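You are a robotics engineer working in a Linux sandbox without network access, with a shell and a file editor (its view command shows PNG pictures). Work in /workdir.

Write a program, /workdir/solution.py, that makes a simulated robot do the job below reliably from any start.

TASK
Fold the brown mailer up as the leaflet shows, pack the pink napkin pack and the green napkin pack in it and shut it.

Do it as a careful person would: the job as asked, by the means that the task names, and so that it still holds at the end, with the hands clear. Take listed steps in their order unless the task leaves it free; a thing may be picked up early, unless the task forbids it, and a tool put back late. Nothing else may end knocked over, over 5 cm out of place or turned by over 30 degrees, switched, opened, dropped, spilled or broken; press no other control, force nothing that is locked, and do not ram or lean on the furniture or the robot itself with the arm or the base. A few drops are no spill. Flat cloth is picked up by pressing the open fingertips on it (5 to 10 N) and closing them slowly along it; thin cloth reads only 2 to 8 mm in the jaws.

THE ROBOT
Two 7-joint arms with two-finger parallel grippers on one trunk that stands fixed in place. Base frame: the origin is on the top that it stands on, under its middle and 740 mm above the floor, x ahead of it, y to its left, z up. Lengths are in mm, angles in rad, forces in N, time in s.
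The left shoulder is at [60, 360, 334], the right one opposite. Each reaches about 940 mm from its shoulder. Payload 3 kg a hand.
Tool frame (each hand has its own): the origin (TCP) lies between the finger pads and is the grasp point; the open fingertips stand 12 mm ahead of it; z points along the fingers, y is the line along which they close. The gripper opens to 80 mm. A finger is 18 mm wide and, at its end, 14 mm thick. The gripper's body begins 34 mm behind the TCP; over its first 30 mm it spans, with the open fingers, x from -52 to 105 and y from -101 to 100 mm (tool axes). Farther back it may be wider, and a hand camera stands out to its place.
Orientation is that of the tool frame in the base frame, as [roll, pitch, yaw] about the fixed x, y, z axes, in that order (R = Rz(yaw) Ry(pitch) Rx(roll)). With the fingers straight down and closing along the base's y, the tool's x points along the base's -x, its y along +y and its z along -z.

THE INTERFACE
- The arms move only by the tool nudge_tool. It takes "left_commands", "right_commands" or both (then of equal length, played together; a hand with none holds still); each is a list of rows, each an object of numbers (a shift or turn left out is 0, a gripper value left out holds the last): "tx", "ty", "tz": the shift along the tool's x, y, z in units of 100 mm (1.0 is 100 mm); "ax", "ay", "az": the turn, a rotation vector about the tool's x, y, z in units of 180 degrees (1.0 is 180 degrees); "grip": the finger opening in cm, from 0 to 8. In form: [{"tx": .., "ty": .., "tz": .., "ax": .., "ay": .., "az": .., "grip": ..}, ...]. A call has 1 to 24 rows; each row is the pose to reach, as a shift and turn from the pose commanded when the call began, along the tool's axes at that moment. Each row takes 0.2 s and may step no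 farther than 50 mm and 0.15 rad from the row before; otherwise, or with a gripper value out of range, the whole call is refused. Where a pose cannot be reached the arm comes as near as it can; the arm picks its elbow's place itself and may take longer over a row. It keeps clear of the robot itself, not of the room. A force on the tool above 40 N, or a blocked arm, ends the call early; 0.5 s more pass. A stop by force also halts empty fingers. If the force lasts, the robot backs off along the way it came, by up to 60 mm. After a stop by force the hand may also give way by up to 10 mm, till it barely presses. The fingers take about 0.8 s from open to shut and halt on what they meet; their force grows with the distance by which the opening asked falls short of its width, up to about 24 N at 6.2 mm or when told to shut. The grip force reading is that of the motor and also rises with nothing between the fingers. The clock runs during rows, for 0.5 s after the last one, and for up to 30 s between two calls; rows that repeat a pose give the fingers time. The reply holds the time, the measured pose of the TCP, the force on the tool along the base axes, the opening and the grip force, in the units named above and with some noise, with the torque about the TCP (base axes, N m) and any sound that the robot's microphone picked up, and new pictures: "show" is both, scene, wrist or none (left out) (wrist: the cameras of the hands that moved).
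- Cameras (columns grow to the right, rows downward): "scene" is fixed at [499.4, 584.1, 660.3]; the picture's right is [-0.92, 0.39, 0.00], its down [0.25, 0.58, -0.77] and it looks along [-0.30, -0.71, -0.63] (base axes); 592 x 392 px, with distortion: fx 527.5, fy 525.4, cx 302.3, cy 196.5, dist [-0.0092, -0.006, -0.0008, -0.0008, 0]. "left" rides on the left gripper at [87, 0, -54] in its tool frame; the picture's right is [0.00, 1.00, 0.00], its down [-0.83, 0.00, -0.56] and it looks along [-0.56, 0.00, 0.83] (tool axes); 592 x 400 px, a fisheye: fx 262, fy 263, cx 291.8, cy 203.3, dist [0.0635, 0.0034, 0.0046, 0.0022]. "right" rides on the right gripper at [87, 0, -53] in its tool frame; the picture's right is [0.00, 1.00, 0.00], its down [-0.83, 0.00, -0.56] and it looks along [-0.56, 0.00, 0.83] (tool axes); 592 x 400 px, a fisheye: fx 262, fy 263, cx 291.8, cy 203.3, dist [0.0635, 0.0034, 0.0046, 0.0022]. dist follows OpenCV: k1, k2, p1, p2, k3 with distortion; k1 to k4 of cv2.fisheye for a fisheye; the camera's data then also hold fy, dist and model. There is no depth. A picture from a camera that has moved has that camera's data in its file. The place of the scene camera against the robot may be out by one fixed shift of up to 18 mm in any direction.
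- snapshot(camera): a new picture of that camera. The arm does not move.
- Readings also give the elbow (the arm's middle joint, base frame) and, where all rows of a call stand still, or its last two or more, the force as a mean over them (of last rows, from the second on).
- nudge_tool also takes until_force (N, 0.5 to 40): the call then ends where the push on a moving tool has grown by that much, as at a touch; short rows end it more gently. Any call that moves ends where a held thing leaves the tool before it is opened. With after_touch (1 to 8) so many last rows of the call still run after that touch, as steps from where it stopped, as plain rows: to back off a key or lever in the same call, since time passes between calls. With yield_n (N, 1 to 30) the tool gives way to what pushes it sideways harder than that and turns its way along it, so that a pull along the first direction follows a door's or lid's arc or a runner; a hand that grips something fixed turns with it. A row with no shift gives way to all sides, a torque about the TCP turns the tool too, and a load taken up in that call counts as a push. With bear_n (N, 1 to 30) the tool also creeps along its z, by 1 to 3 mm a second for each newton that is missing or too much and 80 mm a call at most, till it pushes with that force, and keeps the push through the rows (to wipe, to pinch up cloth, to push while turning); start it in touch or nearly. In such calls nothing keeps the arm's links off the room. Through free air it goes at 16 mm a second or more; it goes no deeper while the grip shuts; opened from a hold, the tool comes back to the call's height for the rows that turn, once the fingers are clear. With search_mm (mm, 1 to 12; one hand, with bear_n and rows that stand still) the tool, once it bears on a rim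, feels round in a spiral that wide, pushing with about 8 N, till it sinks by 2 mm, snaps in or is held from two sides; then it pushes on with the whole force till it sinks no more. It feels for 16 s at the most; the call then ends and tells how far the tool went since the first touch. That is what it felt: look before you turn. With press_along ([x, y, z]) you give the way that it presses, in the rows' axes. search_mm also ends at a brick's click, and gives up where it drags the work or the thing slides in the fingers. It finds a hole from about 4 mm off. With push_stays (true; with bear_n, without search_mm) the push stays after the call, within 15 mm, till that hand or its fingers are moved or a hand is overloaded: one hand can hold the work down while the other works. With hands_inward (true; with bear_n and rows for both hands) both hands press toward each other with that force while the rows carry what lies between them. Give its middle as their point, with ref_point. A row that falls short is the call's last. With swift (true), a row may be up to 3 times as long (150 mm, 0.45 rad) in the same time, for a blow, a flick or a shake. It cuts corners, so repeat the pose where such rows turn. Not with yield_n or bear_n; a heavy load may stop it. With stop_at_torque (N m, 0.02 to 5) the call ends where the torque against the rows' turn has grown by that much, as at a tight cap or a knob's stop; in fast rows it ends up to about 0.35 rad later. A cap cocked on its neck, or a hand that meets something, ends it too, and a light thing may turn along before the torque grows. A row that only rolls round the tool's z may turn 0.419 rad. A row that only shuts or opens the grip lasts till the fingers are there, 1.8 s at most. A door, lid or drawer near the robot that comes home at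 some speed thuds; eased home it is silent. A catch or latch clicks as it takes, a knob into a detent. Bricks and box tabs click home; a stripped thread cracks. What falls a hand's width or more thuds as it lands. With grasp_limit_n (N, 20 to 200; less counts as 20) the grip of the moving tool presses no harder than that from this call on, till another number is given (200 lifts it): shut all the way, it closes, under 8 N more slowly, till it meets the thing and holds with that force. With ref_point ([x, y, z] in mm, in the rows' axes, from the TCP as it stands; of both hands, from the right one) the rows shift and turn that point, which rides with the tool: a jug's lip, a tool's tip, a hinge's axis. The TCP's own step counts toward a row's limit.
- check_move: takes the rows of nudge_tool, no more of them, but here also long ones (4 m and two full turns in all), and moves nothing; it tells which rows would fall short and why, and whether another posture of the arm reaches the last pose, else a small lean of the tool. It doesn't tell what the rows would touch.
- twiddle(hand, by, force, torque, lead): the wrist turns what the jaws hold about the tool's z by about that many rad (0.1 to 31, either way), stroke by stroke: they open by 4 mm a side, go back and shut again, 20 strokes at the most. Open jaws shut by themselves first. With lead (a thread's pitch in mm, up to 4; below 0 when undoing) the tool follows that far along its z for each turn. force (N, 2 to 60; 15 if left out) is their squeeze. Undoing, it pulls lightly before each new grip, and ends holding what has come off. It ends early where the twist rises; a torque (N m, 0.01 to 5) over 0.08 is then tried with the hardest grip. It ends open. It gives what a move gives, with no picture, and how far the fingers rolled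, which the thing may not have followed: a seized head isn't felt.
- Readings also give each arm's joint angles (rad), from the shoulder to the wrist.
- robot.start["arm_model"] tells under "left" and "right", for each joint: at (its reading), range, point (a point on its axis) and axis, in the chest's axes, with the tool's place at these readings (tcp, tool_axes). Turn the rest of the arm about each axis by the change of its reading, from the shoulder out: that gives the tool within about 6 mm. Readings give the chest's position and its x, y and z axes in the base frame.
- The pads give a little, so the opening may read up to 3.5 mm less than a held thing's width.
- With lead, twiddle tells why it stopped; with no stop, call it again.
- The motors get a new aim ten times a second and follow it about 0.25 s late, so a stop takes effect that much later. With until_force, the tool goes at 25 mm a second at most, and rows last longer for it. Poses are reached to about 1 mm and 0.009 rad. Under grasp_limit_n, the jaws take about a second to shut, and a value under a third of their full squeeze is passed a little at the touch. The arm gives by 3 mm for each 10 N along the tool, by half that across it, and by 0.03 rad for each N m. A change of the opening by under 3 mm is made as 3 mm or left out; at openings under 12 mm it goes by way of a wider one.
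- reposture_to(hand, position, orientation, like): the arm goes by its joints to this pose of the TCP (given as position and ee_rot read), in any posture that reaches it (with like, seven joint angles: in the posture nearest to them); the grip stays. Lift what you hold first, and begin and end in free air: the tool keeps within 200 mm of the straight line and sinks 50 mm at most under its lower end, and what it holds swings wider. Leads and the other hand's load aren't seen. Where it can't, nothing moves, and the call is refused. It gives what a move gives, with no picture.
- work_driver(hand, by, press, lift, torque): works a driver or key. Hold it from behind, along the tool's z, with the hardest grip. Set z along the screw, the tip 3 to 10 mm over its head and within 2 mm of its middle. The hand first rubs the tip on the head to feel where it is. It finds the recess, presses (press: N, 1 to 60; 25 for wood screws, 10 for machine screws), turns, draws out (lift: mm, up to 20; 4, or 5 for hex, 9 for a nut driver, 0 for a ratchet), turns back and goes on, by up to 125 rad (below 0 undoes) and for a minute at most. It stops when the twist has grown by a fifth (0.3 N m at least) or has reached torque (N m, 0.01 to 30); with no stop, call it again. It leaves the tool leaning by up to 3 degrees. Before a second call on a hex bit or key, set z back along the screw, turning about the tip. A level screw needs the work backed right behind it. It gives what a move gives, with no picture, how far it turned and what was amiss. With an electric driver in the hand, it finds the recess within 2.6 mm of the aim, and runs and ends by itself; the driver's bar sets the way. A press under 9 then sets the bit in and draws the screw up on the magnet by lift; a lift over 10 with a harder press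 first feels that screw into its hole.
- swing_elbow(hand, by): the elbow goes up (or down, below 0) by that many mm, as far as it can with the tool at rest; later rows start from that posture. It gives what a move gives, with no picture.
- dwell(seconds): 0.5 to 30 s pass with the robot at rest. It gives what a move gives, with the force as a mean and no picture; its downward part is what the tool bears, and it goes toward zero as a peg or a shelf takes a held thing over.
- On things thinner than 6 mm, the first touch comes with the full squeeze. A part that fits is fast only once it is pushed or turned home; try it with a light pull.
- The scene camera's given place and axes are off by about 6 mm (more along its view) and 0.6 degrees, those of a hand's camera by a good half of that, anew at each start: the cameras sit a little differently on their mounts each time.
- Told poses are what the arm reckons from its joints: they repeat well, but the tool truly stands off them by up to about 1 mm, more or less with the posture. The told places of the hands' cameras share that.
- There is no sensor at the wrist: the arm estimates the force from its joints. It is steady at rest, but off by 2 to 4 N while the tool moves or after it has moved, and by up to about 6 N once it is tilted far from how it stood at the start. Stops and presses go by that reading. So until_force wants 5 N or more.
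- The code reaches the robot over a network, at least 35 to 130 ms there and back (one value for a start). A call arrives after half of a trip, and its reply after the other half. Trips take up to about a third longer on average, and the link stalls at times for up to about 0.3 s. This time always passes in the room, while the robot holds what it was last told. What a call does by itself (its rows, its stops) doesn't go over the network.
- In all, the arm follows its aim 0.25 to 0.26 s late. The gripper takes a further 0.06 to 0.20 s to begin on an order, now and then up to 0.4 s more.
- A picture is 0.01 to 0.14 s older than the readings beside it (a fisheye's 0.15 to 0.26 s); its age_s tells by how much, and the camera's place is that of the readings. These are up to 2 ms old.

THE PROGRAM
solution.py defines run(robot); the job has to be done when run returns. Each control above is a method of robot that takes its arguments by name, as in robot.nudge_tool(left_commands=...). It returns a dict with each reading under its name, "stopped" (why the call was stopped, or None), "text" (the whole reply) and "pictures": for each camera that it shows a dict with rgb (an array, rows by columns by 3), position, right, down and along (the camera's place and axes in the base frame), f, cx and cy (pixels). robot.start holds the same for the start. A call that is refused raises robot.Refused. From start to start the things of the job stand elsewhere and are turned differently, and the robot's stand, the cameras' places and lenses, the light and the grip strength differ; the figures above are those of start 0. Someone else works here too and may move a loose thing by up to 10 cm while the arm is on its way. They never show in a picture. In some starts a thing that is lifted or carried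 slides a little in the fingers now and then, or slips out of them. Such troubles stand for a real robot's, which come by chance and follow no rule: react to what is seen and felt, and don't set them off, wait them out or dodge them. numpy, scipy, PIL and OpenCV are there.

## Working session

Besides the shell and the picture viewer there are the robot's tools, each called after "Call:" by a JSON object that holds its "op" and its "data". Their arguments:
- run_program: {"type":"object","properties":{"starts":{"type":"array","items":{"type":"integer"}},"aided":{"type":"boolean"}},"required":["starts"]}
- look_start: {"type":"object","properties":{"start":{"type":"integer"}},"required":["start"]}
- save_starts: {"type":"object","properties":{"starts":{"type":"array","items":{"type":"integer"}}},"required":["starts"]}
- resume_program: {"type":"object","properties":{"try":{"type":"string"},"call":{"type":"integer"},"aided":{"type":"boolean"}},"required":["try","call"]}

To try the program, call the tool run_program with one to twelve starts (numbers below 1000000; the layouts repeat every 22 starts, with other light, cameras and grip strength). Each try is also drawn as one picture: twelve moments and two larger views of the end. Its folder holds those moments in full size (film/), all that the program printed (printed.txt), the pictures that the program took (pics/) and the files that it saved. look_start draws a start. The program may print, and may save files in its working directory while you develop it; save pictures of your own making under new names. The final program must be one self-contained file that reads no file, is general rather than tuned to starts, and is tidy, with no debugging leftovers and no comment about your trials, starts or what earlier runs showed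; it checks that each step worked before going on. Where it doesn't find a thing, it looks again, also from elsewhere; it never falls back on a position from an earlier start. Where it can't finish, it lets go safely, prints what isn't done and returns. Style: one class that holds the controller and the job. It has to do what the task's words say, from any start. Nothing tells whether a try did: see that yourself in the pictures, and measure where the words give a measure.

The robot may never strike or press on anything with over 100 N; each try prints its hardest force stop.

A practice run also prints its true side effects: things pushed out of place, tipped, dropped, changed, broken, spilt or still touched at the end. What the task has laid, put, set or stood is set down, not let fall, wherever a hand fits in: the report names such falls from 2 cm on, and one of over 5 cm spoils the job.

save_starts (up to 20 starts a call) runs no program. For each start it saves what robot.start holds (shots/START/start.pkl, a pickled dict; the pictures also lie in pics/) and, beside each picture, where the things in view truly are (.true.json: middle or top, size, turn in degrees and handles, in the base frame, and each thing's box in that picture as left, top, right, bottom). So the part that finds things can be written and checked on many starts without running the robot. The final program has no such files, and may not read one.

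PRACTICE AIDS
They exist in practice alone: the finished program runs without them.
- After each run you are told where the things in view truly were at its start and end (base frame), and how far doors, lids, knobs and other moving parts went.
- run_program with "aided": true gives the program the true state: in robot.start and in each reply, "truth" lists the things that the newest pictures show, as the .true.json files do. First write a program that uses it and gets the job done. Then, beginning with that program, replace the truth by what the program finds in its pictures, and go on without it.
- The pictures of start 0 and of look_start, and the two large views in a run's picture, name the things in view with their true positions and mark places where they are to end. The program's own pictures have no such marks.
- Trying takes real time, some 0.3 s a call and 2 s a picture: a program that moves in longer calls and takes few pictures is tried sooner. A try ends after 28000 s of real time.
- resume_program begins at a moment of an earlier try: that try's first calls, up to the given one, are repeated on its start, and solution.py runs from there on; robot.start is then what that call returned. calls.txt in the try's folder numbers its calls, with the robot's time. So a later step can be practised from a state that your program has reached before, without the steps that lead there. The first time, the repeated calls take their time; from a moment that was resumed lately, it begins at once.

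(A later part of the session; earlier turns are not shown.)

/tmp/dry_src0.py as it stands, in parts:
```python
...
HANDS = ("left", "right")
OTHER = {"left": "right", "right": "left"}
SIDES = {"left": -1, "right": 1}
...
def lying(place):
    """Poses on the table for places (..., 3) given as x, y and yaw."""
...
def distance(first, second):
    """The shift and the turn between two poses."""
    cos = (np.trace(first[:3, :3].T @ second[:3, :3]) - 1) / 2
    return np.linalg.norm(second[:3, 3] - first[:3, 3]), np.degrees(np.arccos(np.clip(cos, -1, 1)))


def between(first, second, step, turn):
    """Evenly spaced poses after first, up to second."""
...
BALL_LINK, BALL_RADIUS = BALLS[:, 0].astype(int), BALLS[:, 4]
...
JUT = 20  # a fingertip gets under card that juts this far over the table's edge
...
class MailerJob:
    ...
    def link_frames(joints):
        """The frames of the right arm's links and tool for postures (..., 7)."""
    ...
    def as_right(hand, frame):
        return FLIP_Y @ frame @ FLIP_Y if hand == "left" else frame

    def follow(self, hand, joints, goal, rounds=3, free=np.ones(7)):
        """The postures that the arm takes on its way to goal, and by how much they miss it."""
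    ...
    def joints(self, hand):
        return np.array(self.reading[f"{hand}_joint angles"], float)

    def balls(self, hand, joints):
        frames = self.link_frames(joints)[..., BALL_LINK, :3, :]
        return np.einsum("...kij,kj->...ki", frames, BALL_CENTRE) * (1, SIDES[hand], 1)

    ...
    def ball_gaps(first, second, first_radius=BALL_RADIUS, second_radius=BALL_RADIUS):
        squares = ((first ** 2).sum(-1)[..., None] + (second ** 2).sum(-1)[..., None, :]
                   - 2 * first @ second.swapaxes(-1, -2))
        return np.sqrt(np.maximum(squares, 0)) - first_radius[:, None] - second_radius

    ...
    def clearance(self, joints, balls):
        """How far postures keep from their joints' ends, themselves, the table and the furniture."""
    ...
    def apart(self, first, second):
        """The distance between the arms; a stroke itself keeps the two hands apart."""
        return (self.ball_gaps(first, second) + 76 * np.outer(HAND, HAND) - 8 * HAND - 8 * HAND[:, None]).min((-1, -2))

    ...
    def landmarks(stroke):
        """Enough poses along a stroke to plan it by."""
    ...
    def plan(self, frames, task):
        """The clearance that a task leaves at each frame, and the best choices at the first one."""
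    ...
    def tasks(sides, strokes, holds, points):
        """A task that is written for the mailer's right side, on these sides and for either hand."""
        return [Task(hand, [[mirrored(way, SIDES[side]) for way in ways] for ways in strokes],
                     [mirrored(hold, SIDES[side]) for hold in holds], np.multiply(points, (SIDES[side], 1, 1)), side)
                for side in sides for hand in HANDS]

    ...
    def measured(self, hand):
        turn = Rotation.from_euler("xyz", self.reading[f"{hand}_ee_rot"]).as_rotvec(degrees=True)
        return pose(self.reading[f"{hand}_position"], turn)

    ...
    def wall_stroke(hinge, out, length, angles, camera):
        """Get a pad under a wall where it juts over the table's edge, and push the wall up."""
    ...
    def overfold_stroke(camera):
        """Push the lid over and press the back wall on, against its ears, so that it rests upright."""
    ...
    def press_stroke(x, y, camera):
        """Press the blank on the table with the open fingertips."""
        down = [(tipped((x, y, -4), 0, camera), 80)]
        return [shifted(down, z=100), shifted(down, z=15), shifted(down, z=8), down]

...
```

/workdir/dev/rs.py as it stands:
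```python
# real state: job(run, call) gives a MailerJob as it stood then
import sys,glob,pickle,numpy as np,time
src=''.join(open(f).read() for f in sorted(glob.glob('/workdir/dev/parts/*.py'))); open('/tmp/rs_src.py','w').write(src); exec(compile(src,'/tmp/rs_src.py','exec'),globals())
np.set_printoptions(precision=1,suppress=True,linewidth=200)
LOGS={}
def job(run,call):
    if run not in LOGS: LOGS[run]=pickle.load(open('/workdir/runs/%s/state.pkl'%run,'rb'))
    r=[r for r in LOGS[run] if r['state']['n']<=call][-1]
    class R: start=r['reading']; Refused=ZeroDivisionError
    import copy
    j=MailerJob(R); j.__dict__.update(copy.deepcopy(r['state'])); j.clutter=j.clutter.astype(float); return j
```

```bash
cd /workdir/runs; sed -n '/== rolling/,/== packing the pink/p' 056_start48/log.txt | grep -v "leave_hold\|grip M\|take_hold\|close M\|glance" | cut -c1-170 | head -70; echo; grep -B12 -A22 "Setback (rolling" 056_start44/log.txt | grep -v "leave_hold\|grip M\|take_hold\|close M\|glance"| cut -c1-170
```

```text
== rolling the side walls: call 383 t790 cpu57
haul left [333.5 -23.1  92.2] [326.8 -11.5 129.7] [320.    0.  167.2]
396 haul M+24+15+75  |l F0,-1,4 w2.5
402 find[0.007] [319.1  -2.3 166.1] err [ 1.6 -2.   0.9] lfe=85+3 lbe=83+5 rfe=84+4 rbe=85+3 rw=61-61 BAD
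prepared left side left [319.1  -2.3 166.1] hold [1] cpu5 gap 26
415 steadied M+3-1-0  |r F-1,3,11 w2.5 e4
420 fold M+4-1-0  |l F1,-1,-0 w53.6
422 push M+4-1-0 lfe=88 low=63 lwt=7 liw=6 |l F-0,-1,1 w53.6
424 away M+4-1-0 low=33 lwt=1 liw=1 |l F1,-1,-1 w53.6
   posture right off 0.18 False
   posture right off 0.18 True
433 find[0.007] [315.1   0.2 164.9] err [-0.9 -0.   1.1] lfe=85+3 lbe=83+5 rfe=84+4 rbe=85+3 rw=61-61 BAD
haul left [315.1   0.2 164.9] [317.6   0.1 179.9] [320.    0.  194.9]
445 haul M-6-3+30 bw=78 |l F-1,-1,-0 w2.5
450 find[0.008] [ 323.7   -2.3 -166.1] err [ 0.9 -3.7  1.1] lfe=85+3 lbe=83+5 rfe=84+4 rbe=85+3 rw=61-61 BAD
prepared left side left [ 323.7   -2.3 -166.1] hold [0] cpu5 gap 26
463 steadied M+4-0+0  |r F2,2,9 w2.8 e4
467 roll M+4-0+0  |l F-0,1,1 w0.0
468 lift M+4-0+0 lfe=89 lbe=88 low=85 lwt=5 liw=4 |l F-2,-1,2 w0.0
469 fold M+4-0+0 low=83 lwt=76 liw=18 |l F2,-2,2 w70.1
470 down M+4-0+0 low=88 lwt=62 liw=90 |l F2,-0,4 w50.2 e2
472 squeeze M+3-1+0 bw=82 lwt=59 liw=109 |l F3,-1,2 w19.5
476 lock M+2+0+0 bw=83 lwt=70 |l F2,-6,25 w16.1 e9
   heard click, click
479 lock M+2+0+0 bw=87 low=90 lwt=89 liw=91 |l F1,-4,17 w16.1 e6
480 loose M+4-1+0  |l F-0,-1,1 w44.3
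481 away M+4-1+0 ld=-2 |l F0,-3,-1 w44.3
   posture right off 0.38 False
   posture right off 0.18 False
   posture right off 0.18 True
495 find[0.012, 0.016] [ 318.5   -3.5 -165.9] err [-0.3  0.6  0.9] ld=-2+4 lbe=90-3 rfe=84+4 rbe=85+5 rw=49-49 BAD
haul right [ 318.5   -3.5 -165.9] [319.3  -1.7 -68.4] [320.    0.   29.1]
504 haul M-4-4-165  |r F0,1,-0 w2.5
509 find[0.01] [319.1   0.8  27.8] err [ 1.8 -0.7  1.2] ld=-1+3 lbe=90-3 rfe=84+4 rbe=85+5 rw=49-49 BAD
prepared left side right [319.1   0.8  27.8] hold [1] cpu5 gap 30
518 steadied M+4-1+0  |r F2,-1,1 w2.5
Setback (rolling the side walls): the right hand was stopped in row 2 (right hand): the force on the tool passed its limit at 40 N (the readings are from after the stop);
529 find[0.011] [323.    4.4  26.6] err [-0.7 -1.2  1.4] ld=-1+3 lbe=90-3 rfe=84+4 rbe=85+5 rw=49-49 BAD
haul right [323.    4.4  26.6] [321.5  12.2  11.6] [320.   20.   -3.4]
542 haul M+4+15-30  |r F2,-1,0 w2.5
547 find[0.011] [318.5  20.5  -4.9] err [ 2.5 -0.3  0.9] ld=-1+3 lbe=90-3 rfe=84+4 rbe=85+5 rw=49-49 BAD
prepared left side right [318.5  20.5  -4.9] hold [1] cpu5 gap 27
556 steadied M+4-0-0  |r F-1,-5,12 w2.5 e4
560 fold M+3+1-0  |l F-1,2,0 w54.2
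562 push M+2+2-0 rfe=88 rbe=87 row=67 rwt=7 riw=6 |l F2,1,1 w54.2
564 away M+3+1-0 row=35 rwt=1 riw=1 |l F-2,0,-0 w54.2
573 find[0.011] [319.3  22.6  -5.9] err [ 2.9 -1.3  0.9] ld=-1+3 lbe=90-3 rfe=85+3 rbe=86+5 rw=49-49 BAD
prepared right side right [319.3  22.6  -5.9] hold [3] cpu0 gap 17
587 steadied M-2+1-0  |l F0,3,14 w2.8 e4
591 roll M-2+0-0  |r F-1,2,0 w0.0
592 lift M-2+0-0 rfe=89 rbe=89 row=86 rwt=4 riw=4 rw=80 |r F1,-1,0 w0.0
593 fold M-3+0-0 row=79 rwt=87 riw=10 rw=102 |r F0,-0,3 w69.8
594 down M-3+1+1 row=88 rwt=79 riw=68 rw=118 |r F-5,-7,16 w49.9 e6
596 squeeze M-2+1+1 row=89 rwt=74 riw=97 rw=122 |r F-2,-2,-0 w18.6
   heard click, click
600 lock M-1+1+1 lwt=88 rwt=86 riw=93 rw=124 |r F2,-3,16 w16.1 e6
601 loose M-3+1+1  |r F1,-3,0 w44.3
602 away M-3+1+1 rw=114 |r F2,-2,-0 w44.3
620 find[0.041, 0.06, 0.059] [318.5  25.2  -6.3] err [-1.2 -2.4  0.3] ld=-1+3 lbe=90-3 rbe=90-3 rwt=86+4 riw=93-3 rw=83-83 BAD
== packing the pink pack: call 620 t1342 cpu109

399 haul M-32-63+165  |r F-0,-1,-1 w2.6
404 find[0.0] [275.2  39.4  24.4] err [0.1 0.6 0.6] fw=90-3 lwt=86+3 liw=93-3 rbe=86+5 
prepared left side right [275.2  39.4  24.4] hold [1] cpu5 gap 25
412 steadied M+1-1-0  |r F-2,0,1 w2.6
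Setback (rolling the side walls): the right hand was stopped in row 2 (right hand): the force on the tool passed its limit at 40 N (the readings are from after the stop);
422 find[0.0] [274.5  39.8  24.2] err [ 0.1 -0.9 -0.2] fw=90-4 lwt=86+3 liw=93-3 rbe=86+5 
haul right [274.5  39.8  24.2] [259.8  59.9  24.2] [245.   80.   24.2]
435 haul M-8+49-0  |r F1,1,-0 w2.6
440 find[0.0] [246.1  79.8  23.6] err [0.4 1.1 0.4] fw=90-4 lwt=86+3 liw=93-3 rbe=86+5 
prepared left side right [246.1  79.8  23.6] hold [1] cpu5 gap 24
448 steadied M+1-0+0  |r F2,2,10 w2.6 e4
452 fold M+1-0+0  |l F1,-0,0 w54.1
454 push M+0+1+0 rfe=88 row=65 rwt=7 riw=6 |l F1,1,1 w54.2
456 away M+1+1+0 row=34 rwt=1 riw=1 |l F1,1,0 w54.1
```

```bash
cd /workdir/dev; cat > t20.py <<'E'
from rs import *
import sys
np.set_printoptions(precision=2)
run,a,b=sys.argv[1],int(sys.argv[2]),int(sys.argv[3]); job(run,a); last=None
for r in LOGS[run]:
    n=r['state']['n']
    if a<=n<=b and n!=last:
        last=n; R=r['reading']; print(n,'t%.1f'%R['time_s'],*[(h[0],np.array(R[h+'_joint angles']).round(2).tolist(),np.round(R[h+'_position']).tolist(),np.round(R[h+'_contact_force']).tolist(),R[h+'_grip_force']) for h in sys.argv[4:]],R.get('stopped') or '')
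E
python3 t20.py 056_start48 513 520 right | cut -c1-420; python3 t20.py 056_start44 408 413 right| cut -c1-420; python3 t20.py 056_start44 445 449 right| cut -c1-420; python3 t20.py 056_start44 42 44 right; python3 t20.py 048_start44 42 44 right;  sed -n '/== folding the ears/,/== rolling/p' ../runs/056_start48/log.txt | grep -v "leave_hold\|grip M\|take_hold\|close M\|glance" | cut -c1-170 | tail -22
```

```text
513 t1104.4 ('r', [1.3, -0.13, -0.7, 2.96, -0.85, 0.14, 0.94], [301.0, -121.0, 118.0], [0.0, -0.0, 1.0], 0.0) 
514 t1104.4 ('r', [1.3, -0.13, -0.7, 2.96, -0.85, 0.14, 0.94], [301.0, -121.0, 118.0], [0.0, -0.0, 1.0], 0.0) 
515 t1106.2 ('r', [1.5, 0.38, -0.82, 2.83, -1.01, -0.27, 1.27], [292.0, -103.0, 42.0], [-1.0, -0.0, 0.0], 0.1) 
516 t1109.7 ('r', [1.51, 0.36, -0.77, 2.82, -0.98, -0.22, 1.3], [282.0, -85.0, 43.0], [2.0, -2.0, 0.0], 42.9) 
517 t1110.4 ('r', [1.51, 0.36, -0.76, 2.82, -0.98, -0.22, 1.31], [282.0, -85.0, 43.0], [0.0, -1.0, 1.0], 42.8) 
518 t1111.7 ('r', [1.52, 0.36, -0.77, 2.82, -0.98, -0.23, 1.3], [282.0, -85.0, 43.0], [2.0, 0.0, 1.0], 42.8) stopped in row 2 (right hand): the force on the tool passed its limit at 40 N (the readings are from after the stop); the commanded pose is now the measured one
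519 t1114.0 ('r', [1.5, 0.38, -0.82, 2.83, -0.99, -0.26, 1.26], [293.0, -103.0, 42.0], [-0.0, -1.0, 1.0], 0.0) 
520 t1115.6 ('r', [1.23, -0.13, -0.63, 2.96, -0.82, 0.13, 0.92], [302.0, -120.0, 117.0], [-1.0, -0.0, 0.0], 0.1) 
408 t877.6 ('r', [1.55, -0.15, -0.75, 2.94, -0.95, 0.21, 1.29], [250.0, -80.0, 117.0], [0.0, 0.0, 0.0], 0.2) 
409 t879.5 ('r', [1.72, 0.37, -0.83, 2.81, -1.08, -0.2, 1.61], [242.0, -63.0, 42.0], [-1.0, 1.0, -0.0], 0.1) 
410 t883.2 ('r', [1.65, 0.34, -0.71, 2.78, -1.05, -0.13, 1.62], [234.0, -44.0, 42.0], [0.0, 1.0, -1.0], 41.4) 
411 t884.0 ('r', [1.64, 0.34, -0.7, 2.78, -1.05, -0.13, 1.61], [234.0, -45.0, 42.0], [-0.0, 0.0, 1.0], 42.2) 
412 t885.5 ('r', [1.65, 0.34, -0.71, 2.78, -1.05, -0.13, 1.62], [234.0, -45.0, 42.0], [-2.0, -0.0, 1.0], 42.0) stopped in row 2 (right hand): the force on the tool passed its limit at 40 N (the readings are from after the stop); the commanded pose is now the measured one
413 t888.0 ('r', [1.68, 0.36, -0.8, 2.81, -1.07, -0.19, 1.59], [242.0, -62.0, 43.0], [-0.0, 1.0, -0.0], 0.1) 
445 t951.6 ('r', [1.04, 0.28, -0.07, 2.68, -1.4, 0.08, 1.96], [212.0, -22.0, 42.0], [-1.0, 1.0, 0.0], 0.1) 
446 t955.2 ('r', [1.05, 0.29, -0.02, 2.66, -1.29, 0.11, 1.9], [204.0, -3.0, 42.0], [-0.0, 2.0, 1.0], 41.8) 
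447 t956.0 ('r', [1.05, 0.29, -0.02, 2.66, -1.28, 0.11, 1.89], [204.0, -3.0, 42.0], [-0.0, -0.0, 2.0], 42.4) 
448 t957.1 ('r', [1.05, 0.29, -0.02, 2.66, -1.29, 0.1, 1.9], [203.0, -3.0, 42.0], [1.0, 2.0, 10.0], 42.1) 
449 t960.0 ('r', [1.04, 0.29, -0.02, 2.66, -1.28, 0.1, 1.89], [203.0, -3.0, 42.0], [2.0, -2.0, 15.0], 41.4) 
42 t70.3 ('r', [0.88, 0.7, 0.48, 2.09, -0.66, 0.51, 0.32], [150.0, 196.0, 16.0], [-0.0, 2.0, 1.0], 0.1) 
43 t72.0 ('r', [0.88, 0.7, 0.48, 2.09, -0.66, 0.51, 0.32], [150.0, 196.0, 16.0], [0.0, 3.0, 3.0], 39.5) 
44 t73.9 ('r', [0.76, 0.5, 0.63, 2.15, -0.5, 0.64, 0.21], [150.0, 195.0, 106.0], [0.0, 1.0, -0.0], 38.6) 
42 t67.3 ('r', [0.87, 0.64, 0.5, 2.11, -0.6, 0.53, 0.31], [151.0, 196.0, 40.0], [-0.0, 1.0, 1.0], 0.1) 
43 t69.0 ('r', [0.9, 0.7, 0.46, 2.09, -0.64, 0.5, 0.34], [151.0, 195.0, 16.0], [-1.0, 1.0, 1.0], 0.1) 
44 t70.7 ('r', [0.9, 0.7, 0.46, 2.09, -0.64, 0.49, 0.34], [151.0, 196.0, 16.0], [-1.0, 1.0, 1.0], 41.1) 
284 push M+1-1-1 bw=85 lbe=149 |l F-0,-0,3 w79.4
286 away M+1-1+0 bw=78 lbe=84 |l F-0,0,1 w79.4
   posture right off 0.17 False
   posture right off 0.17 True
296 find[0.0] [ 333.   -18.5 -175.4] err [0.1 1.5 1.4] lfe=85+3 lbe=84+5 rfe=84+4 
haul left [ 333.   -18.5 -175.4] [ 334.   -19.3 -220.4] [ 335.   -20.  -265.4]
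309 haul M-1+2-90  |l F-1,-0,4 w2.5
319 find[0.045, 0.022] [334.5 -21.   94. ] err [0.1 0.5 1. ] lfe=85+3 lbe=83+4 rfe=84+4 
prepared left side right [334.5 -21.   94. ] hold [0] cpu9 gap 22
   posture left off 0.32 False
332 steadied M+0+0-0  |r F-2,2,12 w2.8 e4
337 fold M-0-1-0  |l F-1,2,2 w30.1
339 push M-3+2+2 bw=82 rbe=141 rw=108 |l F4,-0,3 w29.8
341 away M-1-0-0 rbe=81 rw=62 |l F1,0,0 w30.1
353 find[0.043, 0.03] [333.8 -22.3  93.2] err [ 0.2 -1.2  0.8] lfe=85+3 lbe=83+5 rfe=84+4 rbe=81-112 rw=62-62 BAD
prepared left side right [333.8 -22.3  93.2] hold [0] cpu1 gap 14
361 steadied M+0-0-0  |r F0,2,12 w2.8 e5
366 fold M+0-0-0  |l F-1,1,3 w79.7
368 push M-1-0+1 bw=76 rbe=145 rw=75 |l F1,1,0 w79.7
370 away M+0-0-0 rbe=86 rw=62 |l F-0,1,0 w79.7
383 find[0.049, 0.03] [333.5 -23.1  92.2] err [ 1.1 -0.5  0.8] lfe=85+3 lbe=83+5 rfe=84+4 rw=61-61 BAD
== rolling the side walls: call 383 t790 cpu57
```

```bash
cd /workdir/runs; grep -h "push.*[lr]be=1[2-9]\|push.* [lr]w=" 056_*/log.txt 048_*/log.txt | grep -v "fw=1\|bw=1" | cut -c1-100 | head -50; sed -n '/== raising the back/,$p' 056_start51/log.txt | grep -v "leave_hold\|grip M\|take_hold\|close M\|glance" | cut -c1-190 | head -100
```

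```text
277 push M+2+1+0 bw=86 rbe=150 |l F2,-0,0 w79.9
318 push M+3-0-0 bw=84 lbe=146 |l F-3,0,-1 w79.9
284 push M+1-1-1 bw=85 lbe=149 |l F-0,-0,3 w79.4
339 push M-3+2+2 bw=82 rbe=141 rw=108 |l F4,-0,3 w29.8
368 push M-1-0+1 bw=76 rbe=145 rw=75 |l F1,1,0 w79.7
309 push M+0-0+1 bw=86 rbe=150 |r F1,-1,-1 w79.5
356 push M+0+1+0 bw=83 lbe=148 |l F-2,-1,-1 w79.8
691 push M-0-0-1 bw=91 ld=-3 lw=155 |l F-2,-2,1 w79.8
739 push M-1-0+1 bw=91 ld=-4 rw=149 |r F2,-1,2 w79.5
401 push M-2-12-5 fw=92 bw=47 rbe=7 rw=-3 |l F3,5,7 w75.5
542 push M+2-0-0 bw=65 lbe=139 |l F-1,-2,1 w79.5
308 push M+3+1-1 bw=87 lbe=147 low=-2 |r F0,0,-2 w79.9
349 push M-0+1+0 bw=86 rbe=147 |r F1,-1,-0 w79.9
800 push M+2+1-0 ld=2 lw=158 |r F-1,-1,-1 w79.6
852 push M-1+1+1 ld=2 rw=159 |r F1,-1,-1 w79.6
276 push M+1+0-1 bw=84 lbe=148 |l F1,2,-2 w79.4
320 push M+1+0-0 bw=86 lw=-2 rbe=150 |r F0,-0,1 w79.7
273 push M+3-0-1 bw=87 lbe=146 |l F-1,1,1 w80.0 e2
340 push M-2+0+0 bw=86 rbe=148 |l F1,-1,0 w79.6
607 push M-0-1-1 bw=91 ld=-4 lw=154 |l F-0,-1,1 w79.8
651 push M-3+1+1 bw=91 ld=-3 rw=150 |r F2,-3,2 w59.7
265 push M+2+2-0 bw=84 lbe=144 |l F-3,1,1 w79.7
312 push M-1+1+1 bw=86 rbe=149 |r F2,-1,0 w79.6
296 push M+2-0-0 bw=85 lbe=149 |l F1,-1,2 w79.7
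340 push M+0-1+1 bw=83 rbe=149 |r F-1,-1,-1 w79.4
282 push M+3+1-1 bw=84 lbe=144 |l F-3,-1,1 w79.7
326 push M-3+1+0 bw=87 rbe=148 |r F2,-1,0 w79.7
285 push M-3+1+0 bw=85 rbe=146 |r F2,0,-1 w80.0
328 push M+1-0+0 bw=85 lbe=148 |l F-0,-1,1 w79.5
285 push M-5+1+0 bw=84 rbe=144 |r F1,-1,3 w79.7
328 push M+0+0-0 bw=86 lbe=150 |l F-1,-2,0 w79.5
286 push M-1+1+0 bw=86 rbe=148 |r F2,1,-2 w79.4
333 push M+2+0+0 bw=87 lbe=149 |l F-2,-0,0 w79.8
599 push M+1+1+1 bw=91 ld=-0 rw=155 |r F1,-2,-2 w79.8
647 push M-0+0-0 bw=91 ld=-1 lw=156 |l F-1,-0,-1 w79.4
== raising the back wall: call 111 t193 cpu11
haul left [336.6 -18.5  58.1] [320.8 -29.2 -16.9] [305.  -40.  -91.9]
125 haul M-35+14-149  |l F1,-1,5 w2.7
131 find[0.0] [307.1 -42.4 -91.9] err [-1.4 -1.1  0.9]  
haul right [307.1 -42.4 -91.9] [298.5   8.8 -91.9] [290.   60.  -91.9]
144 haul M-104-21-0  |r F-1,-1,1 w2.5
150 find[0.0] [287.9  62.2 -92.5] err [0.1 2.2 0.5]  
prepared left side left [287.9  62.2 -92.5] hold [0] cpu12 gap 20
158 steadied M+0+2+1  |r F3,-3,25 w79.2 e7
162 fold M+0+2+1 bw=-2 ld=-5 row=-2 |l F-1,0,0 w53.6
   TEXT 165 left hand out of reach, approached as far as the arm can: row 24 (row 24: the arm would meet the other arm; short by 4.0 mm and 0.0 rad)
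   TEXT 166 left hand out of reach, approached as far as the arm can: row 1 (row 1: the arm would meet the other arm; short by 7.0 mm and 0.0 rad)
166 push M+0+2+1 bw=127 ld=8 t=3 row=-0 |l F-0,1,3 w53.6
Setback (raising the back wall): the left hand fell short of its aim.
167 free M+0+2+1 bw=116 ld=5 |l F-1,0,-0 w77.6
168 rise M+0+2+1  |l F0,1,0 w77.6
183 find[0.0] [292.   60.  -92.3] err [-1.9 -2.1  0.3]  
== folding the ears: call 183 t345 cpu24
haul right [292.   60.  -92.3] [ 298.5   50.  -114.8] [ 305.    40.  -137.3]
197 haul M+17+16-45 bw=59 |r F-0,-1,2 w2.7
204 find[0.0] [ 305.4   41.  -138. ] err [-1.9  0.4  1. ]  
prepared left side left [ 305.4   41.  -138. ] hold [0] cpu4 gap 30
216 steadied M+0-0+0  |r F-2,2,15 w2.7 e5
220 fold M+0-0+0  |l F-0,1,1 w0.0
221 push M+0-0+0 lfe=148 |l F-1,1,2 w0.0
223 away M+0-0+0 lfe=85 |l F0,-0,1 w0.0
236 find[0.0] [ 302.5   40.1 -138.9] err [-2.5  1.   0.9] lfe=85+3 
haul right [ 302.5   40.1 -138.9] [ 296.2   30.  -206.4] [ 290.    20.  -273.9]
245 haul M+23+8-135 bw=57 |r F-2,-2,2 w2.7
254 find[0.023, 0.013] [288.1  16.7  85.5] err [ 2.5 -1.7  0.5] lfe=85+3 
prepared left side right [288.1  16.7  85.5] hold [0] cpu6 gap 20
262 steadied M-1+0-0  |r F-10,4,34 w2.7 e4
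   TEXT 265 stopped (right hand): the force on the tool passed its limit at 40 N (the readings are from after the stop); the commanded pose is now the measured one
Setback (folding the ears): the left arm was stopped: stopped (right hand): the force on the tool passed its limit at 40 N (the readings are from after the stop); the commanded pose is now t
266 free M-1+0+1  |l F-0,-0,1 w23.9
267 rise M-1+0+1  |l F-0,1,1 w23.9
284 find[0.021, 0.026] [287.4  14.6  85. ] err [ 1.4 -0.5  1. ] lfe=85+3 
haul left [287.4  14.6  85. ] [288.7  -2.7  77.5] [290. -20.  70.]
291 haul M-33-6-15  |l F0,-1,2 w2.7
300 find[0.019, 0.01] [292.4 -21.   69.5] err [ 1.1 -0.2  0.5] lfe=85+4 
prepared left side right [292.4 -21.   69.5] hold [0] cpu4 gap 20
314 steadied M-1+0-0  |r F-2,2,20 w2.7 e4
318 fold M-1+0-0  |l F0,-1,1 w0.0
319 push M-1+0-0 rfe=149 |l F1,1,1 w0.0
321 away M-1+0-0 rfe=85 |l F1,2,1 w0.0
333 find[0.037, 0.019] [289.8 -23.3  68.7] err [ 2.  -1.5  1.3] lfe=85+4 rfe=85-85 BAD
prepared left side right [289.8 -23.3  68.7] hold [0] cpu0 gap 20
341 steadied M+0-0+0  |r F-2,2,15 w2.7 e4
345 fold M+0-0+0  |l F1,1,2 w0.0
346 push M+0-0+0 rfe=150 |l F2,1,1 w0.0
348 away M+0-0+0 rfe=89 |l F1,1,0 w0.0
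360 find[0.016, 0.008] [287.9 -24.5  67.9] err [ 2.2 -1.4  1.1] lfe=85+4 
haul left [287.9 -24.5  67.9] [288.9 -22.3  60.4] [290.  -20.   52.9]
372 haul M+8-1-15  |l F2,-1,1 w2.7
   posture left off 0.23 False
   posture left off 0.22 True
382 find[0.022, 0.012] [291.5 -18.6  52.4] err [0.2 0.8 0.6] lfe=85+4 
prepared left side right [291.5 -18.6  52.4] hold [1] cpu12 gap 17
395 steadied M+1+0-0  |r F2,0,11 w2.7 e4
400 fold M-2-2-0 bw=40 ld=-2 rbe=-3 |l F7,9,8 w78.5 e5
401 push M-2-12-5 fw=92 bw=47 rbe=7 rw=-3 |l F3,5,7 w75.5
Setback (folding the ears): the left hand was stopped in row 9 (left hand): the force on the tool passed its limit at 40 N (the readings are from after the stop); the commanded pose is now t
402 free M-4-6-1 bw=49 rbe=-0 rw=-1 |l F-0,-0,0 w79.9 e2
403 rise M-4-6-1  |l F0,0,2 w79.9 e3
   posture left off 0.39 False
   posture left off 0.15 False
   posture left off 0.15 True
421 find[0.026, 0.014] [293.5 -25.8  50.1] err [0.9 0.1 0.9] lfe=85+4 
haul left [293.5 -25.8  50.1] [291.8 -12.9  35.1] [290.    0.   20.1]
428 haul M+19+19-30 bw=54 |l F1,-0,1 w2.7
   posture left off 0.17 False
   posture left off 0.17 True
434 find[0.0] [290.7   1.   19.4] err [-0.6  0.2  0.6] lfe=85+4 
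prepared left side right [290.7   1.   19.4] hold [2] cpu5 gap 19
446 steadied M-1+0-0  |r F-1,1,15 w2.8 e4
   posture left off 0.19 False
450 fold M-1-1-0 bw=40 rbe=-4 |l F8,8,6 w78.7 e4
451 push M-4-6-1 bw=49 rbe=-0 |l F0,2,0 w79.7
Setback (folding the ears): the left hand was stopped in row 10 (left hand): the force on the tool passed its limit at 40 N (the readings are from after the stop); the commanded pose is now 
452 free M-4-6-1  |l F2,1,-1 w79.7
453 rise M-4-6-1  |l F0,2,-1 w79.7
   posture left off 0.26 False
   posture left off 0.17 False
   posture left off 0.17 True
466 find[0.012] [305.1 -18.9  23.9] err [0.2 0.9 1.1] fw=74+5 lfe=80+8 rbe=-0+88 BAD
haul left [305.1 -18.9  23.9] [305.1 -19.4  98.9] [305.  -20.  173.9]
475 haul M+0-1+150 bw=56 |l F1,1,1 w2.7
483 find[0.014, 0.0] [306.1 -23.  173.5] err [ 0.4 -3.   0.5] lfe=80+8 rbe=-0+3 BAD
prepared right side left [306.1 -23.  173.5] hold [2] cpu9 gap 18
492 steadied M+3+0+0  |l F-0,-4,16 w2.8 e4
   posture right off 0.19 False
496 fold M+3-1+0 bw=41 lbe=-2 lw=-2 |r F-6,5,7 w79.0 e5
497 push M+6-5+1 bw=52 lbe=1 |r F-1,-1,1 w79.8
Setback (folding the ears): the right hand was stopped in row 11 (right hand): the force on the tool passed its limit at 41 N (the readings are from after the stop); the commanded pose is no
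498 free M+6-5+1  |r F0,-2,0 w79.8
499 rise M+6-5+1  |r F-0,-1,0 w79.8
   posture left off 0.35 False
511 find[0.0] [301.2 -20.3 174.7] err [ 0.5 -3.3  0.3] lfe=80+8 rfe=83+5 BAD
haul left [301.2 -20.3 174.7] [303.1 -10.2 189.7] [305.    0.  204.7]
518 haul M-2-21+30 bw=56 |l F-1,-2,1 w2.7
```

```bash
cd /workdir/dev; cat > t21.py <<'E'
from rs import *
np.set_printoptions(precision=2)
def show(run,c0,cs):
    j=job(run,c0)
    strokes = [[j.wall_stroke((-45, 59), (0, 1), 225, (-10, 140), camera) for camera in (1, -1)],[j.overfold_stroke(camera) for camera in (1, -1)]]
    holds = [j.press_stroke(-195, 0, (-1, 0))]; points = [(-45, 275, -JUT), (-195, -47, 3), (-195, 47, 3), (0, 59, 5)]
    T=j.tasks(SIDES, strokes, holds, points); P=[j.plan(lying(j.place)[None],t) for t in T]; k=np.argmax([p[0][0] for p in P]); t=T[k]; (hold,hq),*W=P[k][1]
    print(run,j.place,t.hand,P[k][0],'hold q',hq); M=lying(j.place)
    for aim in j.landmarks(hold): hq=j.follow(OTHER[t.hand],hq,M@aim)[0]
    print('hold end',hq); hb=j.balls(OTHER[t.hand],hq)
    for way,q in W:
        print('way')
        for aim in j.landmarks(way):
            q,miss=j.follow(t.hand,q,M@aim); b=j.balls(t.hand,q); print('  ',(M@aim)[:3,3].round(),q,'%.1f apart %.0f clr %.0f'%(miss,j.apart(b,hb),j.clearance(q,b)))
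    for c in cs:
        i=job(run,c); a,b=(i.balls(h,i.joints(h)) for h in HANDS); g=i.ball_gaps(a,b); ij=np.unravel_index(g.argmin(),g.shape)
        print(c,i.measured(t.hand)[:3,3].round(),i.joints(t.hand),i.joints(OTHER[t.hand]),'apart %.0f'%i.apart(a,b),ij,BALL_LINK[list(ij)])
show('056_start51',150,(158,161,162,166))
E
python3 t21.py; sed -n '/== raising the back/,/== folding the ears/p' ../runs/056_start49/log.txt | grep -v "leave_hold\|grip M\|take_hold\|close M\|glance" | cut -c1-190; sed -n '/== raising the back/,/== folding the ears/p' /tmp/d2.txt
```

```text
056_start51 [287.85  62.15 -92.53] left [20.01] hold q [ 1.1  -0.15 -0.35  2.99 -0.17  0.3  -0.61]
hold end [ 0.8   0.34  0.03  2.9   0.1  -0.09 -0.8 ]
way
   [585.   4.  69.] [ 0.49  1.15  0.    0.94  0.32  1.78 -1.18] 0.0 apart 194 clr 233
   [585.   4.   1.] [ 0.49  1.31  0.    0.81  0.31  1.75 -1.19] 0.0 apart 184 clr 167
   [545.   6. -21.] [ 0.52  1.17  0.    1.15  0.33  1.56 -1.23] 0.0 apart 172 clr 201
   [549.   6.  25.] [ 0.52  1.07 -0.    1.19  0.33  1.6  -1.21] 0.0 apart 166 clr 221
   [541.   6.  71.] [ 0.52  0.96 -0.    1.29  0.33  1.62 -1.2 ] 0.0 apart 161 clr 237
   [524.   7. 114.] [ 0.53  0.83 -0.    1.4   0.34  1.63 -1.19] 0.0 apart 149 clr 231
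   [498.   8. 151.] [ 0.56  0.66 -0.    1.58  0.34  1.57 -1.18] 0.0 apart 138 clr 210
   [463.   9. 182.] [ 0.6   0.48 -0.    1.78  0.33  1.48 -1.16] 0.0 apart 126 clr 188
   [406.  12. 213.] [ 0.66  0.25  0.01  2.04  0.33  1.35 -1.1 ] 0.0 apart 88 clr 170
   [342.  15. 226.] [ 0.72  0.04  0.05  2.28  0.33  1.21 -1.03] 0.0 apart 59 clr 171
   [279.  18. 220.] [ 0.77 -0.08  0.1   2.45  0.37  1.12 -0.97] 0.0 apart 30 clr 152
   [220.  20. 196.] [ 0.83 -0.14  0.15  2.59  0.45  1.02 -0.94] 0.0 apart 30 clr 113
   [172.  22. 155.] [ 0.9  -0.11  0.21  2.7   0.56  0.87 -0.94] 0.0 apart 28 clr 73
   [206.  21. 186.] [ 0.85 -0.14  0.17  2.63  0.48  0.98 -0.94] 0.0 apart 36 clr 100
   [245.  19. 209.] [ 0.81 -0.12  0.13  2.53  0.42  1.07 -0.95] 0.0 apart 26 clr 134
   [288.  17. 222.] [ 0.77 -0.07  0.09  2.43  0.36  1.13 -0.98] 0.0 apart 33 clr 155
   [334.  15. 226.] [ 0.73  0.02  0.05  2.31  0.33  1.19 -1.01] 0.0 apart 53 clr 168
   [380.  13. 220.] [ 0.69  0.16  0.01  2.14  0.33  1.29 -1.07] 0.0 apart 76 clr 169
   [407.  12. 257.] [ 0.67  0.17 -0.    2.02  0.31  1.4  -1.07] 0.0 apart 94 clr 172
   [420.  11. 275.] [ 0.66  0.18 -0.01  1.96  0.3   1.46 -1.06] 0.0 apart 105 clr 173
way
   [480.  54. 235.] [ 0.55  0.26 -0.    1.95  0.22  1.34 -1.16] 0.0 apart 163 clr 187
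   [480.  54. 175.] [ 0.56  0.34  0.    1.99  0.23  1.22 -1.18] 0.0 apart 156 clr 189
   [432.  56. 199.] [ 0.58  0.2   0.02  2.14  0.25  1.2  -1.15] 0.0 apart 131 clr 181
   [380.  58. 211.] [ 0.61  0.06  0.05  2.29  0.27  1.18 -1.11] 0.0 apart 112 clr 169
   [327.  60. 207.] [ 0.65 -0.05  0.08  2.44  0.32  1.13 -1.08] 0.0 apart 85 clr 153
   [276.  63. 191.] [ 0.69 -0.12  0.12  2.58  0.37  1.05 -1.05] 0.0 apart 71 clr 136
   [232.  65. 161.] [ 0.74 -0.13  0.17  2.69  0.45  0.94 -1.05] 0.0 apart 75 clr 122
   [251.  64. 119.] [ 0.73  0.01  0.17  2.68  0.44  0.79 -1.08] 0.0 apart 72 clr 124
   [299.  62.  74.] [ 0.7   0.2   0.13  2.59  0.38  0.64 -1.12] 0.0 apart 60 clr 135
   [325.  61.  37.] [ 0.69  0.34  0.11  2.53  0.35  0.53 -1.14] 0.0 apart 45 clr 111
   [320.  61.  28.] [ 0.69  0.36  0.12  2.54  0.36  0.51 -1.15] 0.0 apart 44 clr 102
   [299.  62.  74.] [ 0.69  0.2   0.14  2.59  0.37  0.64 -1.12] 0.0 apart 60 clr 135
   [251.  64. 119.] [ 0.71  0.01  0.18  2.68  0.44  0.79 -1.08] 0.0 apart 72 clr 124
   [232.  65. 161.] [ 0.72 -0.13  0.19  2.69  0.46  0.94 -1.05] 0.0 apart 75 clr 122
   [276.  63. 191.] [ 0.67 -0.12  0.14  2.58  0.38  1.05 -1.06] 0.0 apart 71 clr 136
   [327.  60. 207.] [ 0.63 -0.05  0.1   2.44  0.32  1.13 -1.08] 0.0 apart 85 clr 153
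   [380.  58. 211.] [ 0.59  0.06  0.07  2.29  0.27  1.18 -1.11] 0.0 apart 112 clr 169
   [432.  56. 199.] [ 0.56  0.2   0.04  2.14  0.24  1.2  -1.15] 0.0 apart 131 clr 182
   [480.  54. 175.] [ 0.54  0.34  0.02  1.99  0.22  1.21 -1.18] 0.0 apart 156 clr 190
   [480.  54. 235.] [ 0.54  0.26  0.02  1.95  0.22  1.34 -1.15] 0.0 apart 163 clr 188
158 [170. 750. 342.] [-1.25 -0.44 -0.05  2.5  -0.02  1.09 -1.28] [ 0.85  0.32  0.12  2.87  0.64 -0.06 -1.21] apart 304 (np.int64(7), np.int64(21)) [2 5]
161 [585.   3.  68.] [ 0.47  1.15  0.04  0.94  0.28  1.77 -1.17] [ 0.85  0.32  0.12  2.87  0.64 -0.06 -1.21] apart 187 (np.int64(12), np.int64(18)) [3 5]
162 [545.   5. -22.] [ 0.48  1.17  0.06  1.15  0.28  1.55 -1.2 ] [ 0.85  0.32  0.11  2.87  0.64 -0.06 -1.21] apart 174 (np.int64(31), np.int64(34)) [8 8]
166 [190.  21. 173.] [ 0.76 -0.13  0.3   2.66  0.53  0.94 -0.95] [ 0.85  0.32  0.11  2.87  0.64 -0.06 -1.21] apart -12 (np.int64(35), np.int64(21)) [8 5]
== raising the back wall: call 112 t195 cpu12
haul right [346.   -7.  101.4] [325.5  36.5 183.9] [305.   80.  266.4]
   posture right off 0.27 False
126 haul M+91+23+166  |r F-0,-0,-0 w2.5
132 find[0.0] [303.5  78.  -94.2] err [-0.1  1.5  0.2]  
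prepared left side left [303.5  78.  -94.2] hold [0] cpu7 gap 26
139 steadied M-0+2+1  |r F4,-3,22 w79.6 e7
   TEXT 143 left hand out of reach, approached as far as the arm can: row 9 (row 9: joint 2, 4 at its end (1 is at the shoulder); short by 11.0 mm and 0.0 rad)
143 fold M-0+2+1 bw=-2 ld=-3 row=-2 |l F1,1,-0 w54.0
Setback (raising the back wall): the left hand fell short of its aim.
   TEXT 144 left hand out of reach, approached as far as the arm can: row 7 (row 7: the arm is stretched; short by 7.0 mm and 0.0 rad)
144 free M-0+2+1  |l F0,0,-3 w78.0
158 find[0.001] [306.2  78.8 -94.1] err [ 0.9 -1.1  0.1]  
haul right [306.2  78.8 -94.1] [290.6  69.4 -86.6] [275.   60.  -79.1]
172 haul M+22-29+15  |r F-1,1,-1 w2.5
179 find[0.0] [274.   58.7 -79.7] err [0.1 2.1 0.7]  
prepared left side left [274.   58.7 -79.7] hold [0] cpu6 gap 26
186 steadied M+0+2+1  |r F2,-5,20 w79.3 e7
191 fold M+0+2+1 tilt1 bw=-3 ld=-4 |l F1,2,-1 w54.0
195 push M-0+1+1 bw=134 ld=8 t=3 |l F1,2,0 w54.0
197 away M-0+1+1 bw=74 ld=1 |l F1,0,-1 w54.0
199 fold M-0+1+1  |l F1,-1,1 w0.0
202 push M-0+1+1 bw=144 lbe=-13 rbe=-13 |l F-4,8,26 w0.0 e10
205 away M-0+1+1 bw=88 t=1 lbe=-15 rbe=-15 |l F1,1,-1 w0.0
214 find[0.0] [274.   57.9 -79.6] err [-0.9  1.2  0.6] rbe=-15-3 
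== folding the ears: call 214 t430 cpu26
== raising the back wall: call 92 t189 cpu10
haul right [321.3  23.7 102. ] [313.1  51.8 184.5] [305.  80. 267.]
prepared left side left [305.4  80.1 -92.5] hold [0] cpu7 gap 26
      !! {'left q2': 1.73, 'left short': 28.0}
Setback (raising the back wall): the left hand fell short of its aim.
      !! {'left short': 27.0, 'left q2': 1.73, 'left q4': 0.1}
haul right [306.2  80.3 -92.3] [290.6  70.1 -84.8] [275.   60.  -77.3]
prepared left side left [275.3  61.5 -77.4] hold [0] cpu6 gap 26
== folding the ears: call 177 t386 cpu24
```

```bash
cd /workdir/dev; python3 t20.py 056_start51 152 158 right | cut -c1-120; cat > t22.py <<'E'
from rs import *
np.set_printoptions(precision=2)
rows=[]
for run in ['056_start%d'%s for s in (44,48,49,51,52,59,61)]:
    j=job(run,100); calls={}
    for l in open('/workdir/runs/%s/calls.txt'%run):
        p=l.replace(':',' ').split()
        if p and p[0].isdigit(): calls[int(p[0])]=l
    L=[]; 
    for r in LOGS[run]:
        if not L or r['state']['n']!=L[-1]['state']['n']: L.append(r)
    for a,b in zip(L,L[1:]):
        if b['state']['n']!=a['state']['n']+1 or 'nudge' not in calls.get(b['state']['n'],''): continue
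        for h in HANDS:
            qa,qb=(np.array(x['reading'][h+'_joint angles']) for x in (a,b))
            A,B=(j.as_right(h,j.link_frames(q)[8]) for q in (qa,qb)); d=distance(A,B)
            if 40<d[0]<140 and d[1]<15:
                q=qa
                for T in between(A,B,10,2): q=j.follow(h,q,T)[0]
                rows.append((np.abs(q-qb).max(),run,b['state']['n'],h,round(d[0]),qa,qb-qa,q-qa))
rows.sort(key=lambda r:-r[0]); e=np.array([r[0] for r in rows]); print(len(e),np.percentile(e,[50,75,90,97,100]))
for r in rows[:14]: print('%.2f'%r[0],*r[1:])
E
python3 t22.py; head -5 ../runs/056_start51/calls.txt | cut -c1-200
```

```text
152 t285.1 ('r', [1.02, -0.14, -0.26, 2.99, -0.12, 0.3, -0.65], [279.0, -133.0, 107.0], [-1.0, 1.0, 0.0], 0.1) 
153 t286.1 ('r', [1.16, -0.15, -0.42, 2.98, -0.2, 0.3, -0.59], [279.0, -132.0, 108.0], [-1.0, 2.0, -1.0], 0.1) 
154 t287.1 ('r', [1.16, -0.15, -0.42, 2.98, -0.2, 0.3, -0.59], [279.0, -132.0, 108.0], [-1.0, 2.0, -1.0], 0.0) 
155 t287.1 ('r', [1.16, -0.15, -0.42, 2.98, -0.2, 0.3, -0.59], [279.0, -132.0, 108.0], [-1.0, 2.0, -1.0], 0.0) 
156 t288.9 ('r', [0.91, 0.28, 0.05, 2.88, 0.64, -0.02, -1.2], [279.0, -133.0, 22.0], [-0.0, 1.0, 2.0], 0.0) 
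157 t290.3 ('r', [0.87, 0.31, 0.1, 2.87, 0.64, -0.04, -1.2], [279.0, -132.0, 16.0], [0.0, 1.0, 1.0], 0.0) 
158 t291.6 ('r', [0.85, 0.32, 0.12, 2.87, 0.64, -0.06, -1.21], [279.0, -133.0, 15.0], [-3.0, -3.0, 25.0], 0.0) 
687 [0.01 0.02 0.05 0.11 0.77]
0.77 056_start49 507 left 78 [ 1.18 -0.06  0.01  2.92 -0.41  0.09  0.58] [ 0.58  0.46 -0.76 -0.19 -0.82 -0.38  0.73] [ 0.12  0.41 -0.31 -0.36 -1.58 -0.21  1.43]
0.65 056_start49 143 left 91 [ 0.3   1.25  0.38  0.8  -0.03  1.84 -1.08] [ 0.16  0.46 -0.25 -0.66  0.21  0.17 -0.06] [ 0.02  0.13 -0.02 -0.01 -0.02 -0.12 -0.03]
0.52 056_start48 420 left 98 [ 0.21  1.45  1.1   0.74 -0.66  1.99 -0.89] [ 0.09 -0.2  -0.55  0.35  0.46 -0.37 -0.15] [-0.14  0.05 -0.03  0.32 -0.05 -0.23  0.07]
0.37 056_start52 736 left 65 [-1.72 -0.16  0.5   3.    0.25  0.29  1.67] [ 0.32  0.34 -0.49 -0.04 -0.58 -0.29  0.4 ] [ 0.11  0.35 -0.38 -0.08 -0.96 -0.26  0.68]
0.37 056_start52 874 right 77 [ 0.87 -0.21  0.4   3.01  0.25  0.33  1.8 ] [ 0.23  0.41 -0.38 -0.1  -0.42 -0.3   0.27] [ 0.04  0.42 -0.28 -0.12 -0.79 -0.28  0.54]
0.22 056_start49 373 right 78 [ 1.09 -0.01  0.06  2.86 -0.4   0.11  0.65] [ 0.43  0.36 -0.58 -0.12 -0.6  -0.29  0.51] [ 0.42  0.37 -0.6  -0.17 -0.82 -0.29  0.71]
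0.20 056_start44 234 left 56 [-0.9   1.57  1.5   2.45 -1.63  1.52 -1.92] [ 0.06 -0.17 -0.18 -0.03 -0.02 -0.25  0.02] [ 0.02  0.03 -0.13 -0.03 -0.12 -0.07  0.  ]
0.19 056_start49 746 left 77 [ 0.29  0.44  0.85  2.78  0.76 -0.25 -1.35] [-0.26 -0.49  0.42  0.05  0.39  0.4  -0.11] [-0.44 -0.53  0.6   0.04  0.46  0.44 -0.15]
0.19 056_start44 484 right 66 [ 0.25  1.54  1.47  1.   -1.09  1.84 -0.69] [-0.04 -0.06 -0.22  0.16  0.14 -0.2   0.  ] [-0.07  0.07 -0.04  0.15 -0.04 -0.1   0.05]
0.19 056_start61 431 left 43 [ 1.55  0.31 -0.87  2.43  0.53  0.65  1.95] [ 0.18  0.17 -0.07  0.04  0.31 -0.12 -0.16] [-0.    0.08  0.1   0.07  0.13 -0.2  -0.04]
0.16 056_start49 729 left 77 [ 0.26 -0.03  1.03  2.83  1.1   0.13 -1.43] [ 0.04  0.47 -0.18 -0.06 -0.32 -0.38  0.06] [ 0.02  0.5  -0.13 -0.09 -0.16 -0.39 -0.09]
0.15 056_start61 389 left 99 [-0.89  0.99  1.11  2.2  -0.24  0.85 -3.44] [ 0.11  0.22 -0.13 -0.03 -0.23 -0.15  0.09] [ 0.17  0.14 -0.18 -0.02 -0.08 -0.18 -0.01]
0.13 056_start44 676 right 67 [-0.63 -0.07  0.02  2.91 -0.    0.31  0.86] [-0.08  0.3   0.03 -0.07 -0.16 -0.22  0.2 ] [ 0.01  0.3  -0.02 -0.07 -0.02 -0.23  0.11]
0.13 056_start48 630 left 91 [-1.    0.3  -0.03  2.88 -0.18 -0.05 -3.37] [-0.26 -0.42  0.35  0.08  0.3   0.34 -0.22] [-0.15 -0.42  0.22  0.08  0.25  0.34 -0.18]
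1 0.8 s nudge_tool
2 1.9 s nudge_tool
3 3.8 s reposture_to
4 5.6 s reposture_to
5 7.3 s reposture_to
```

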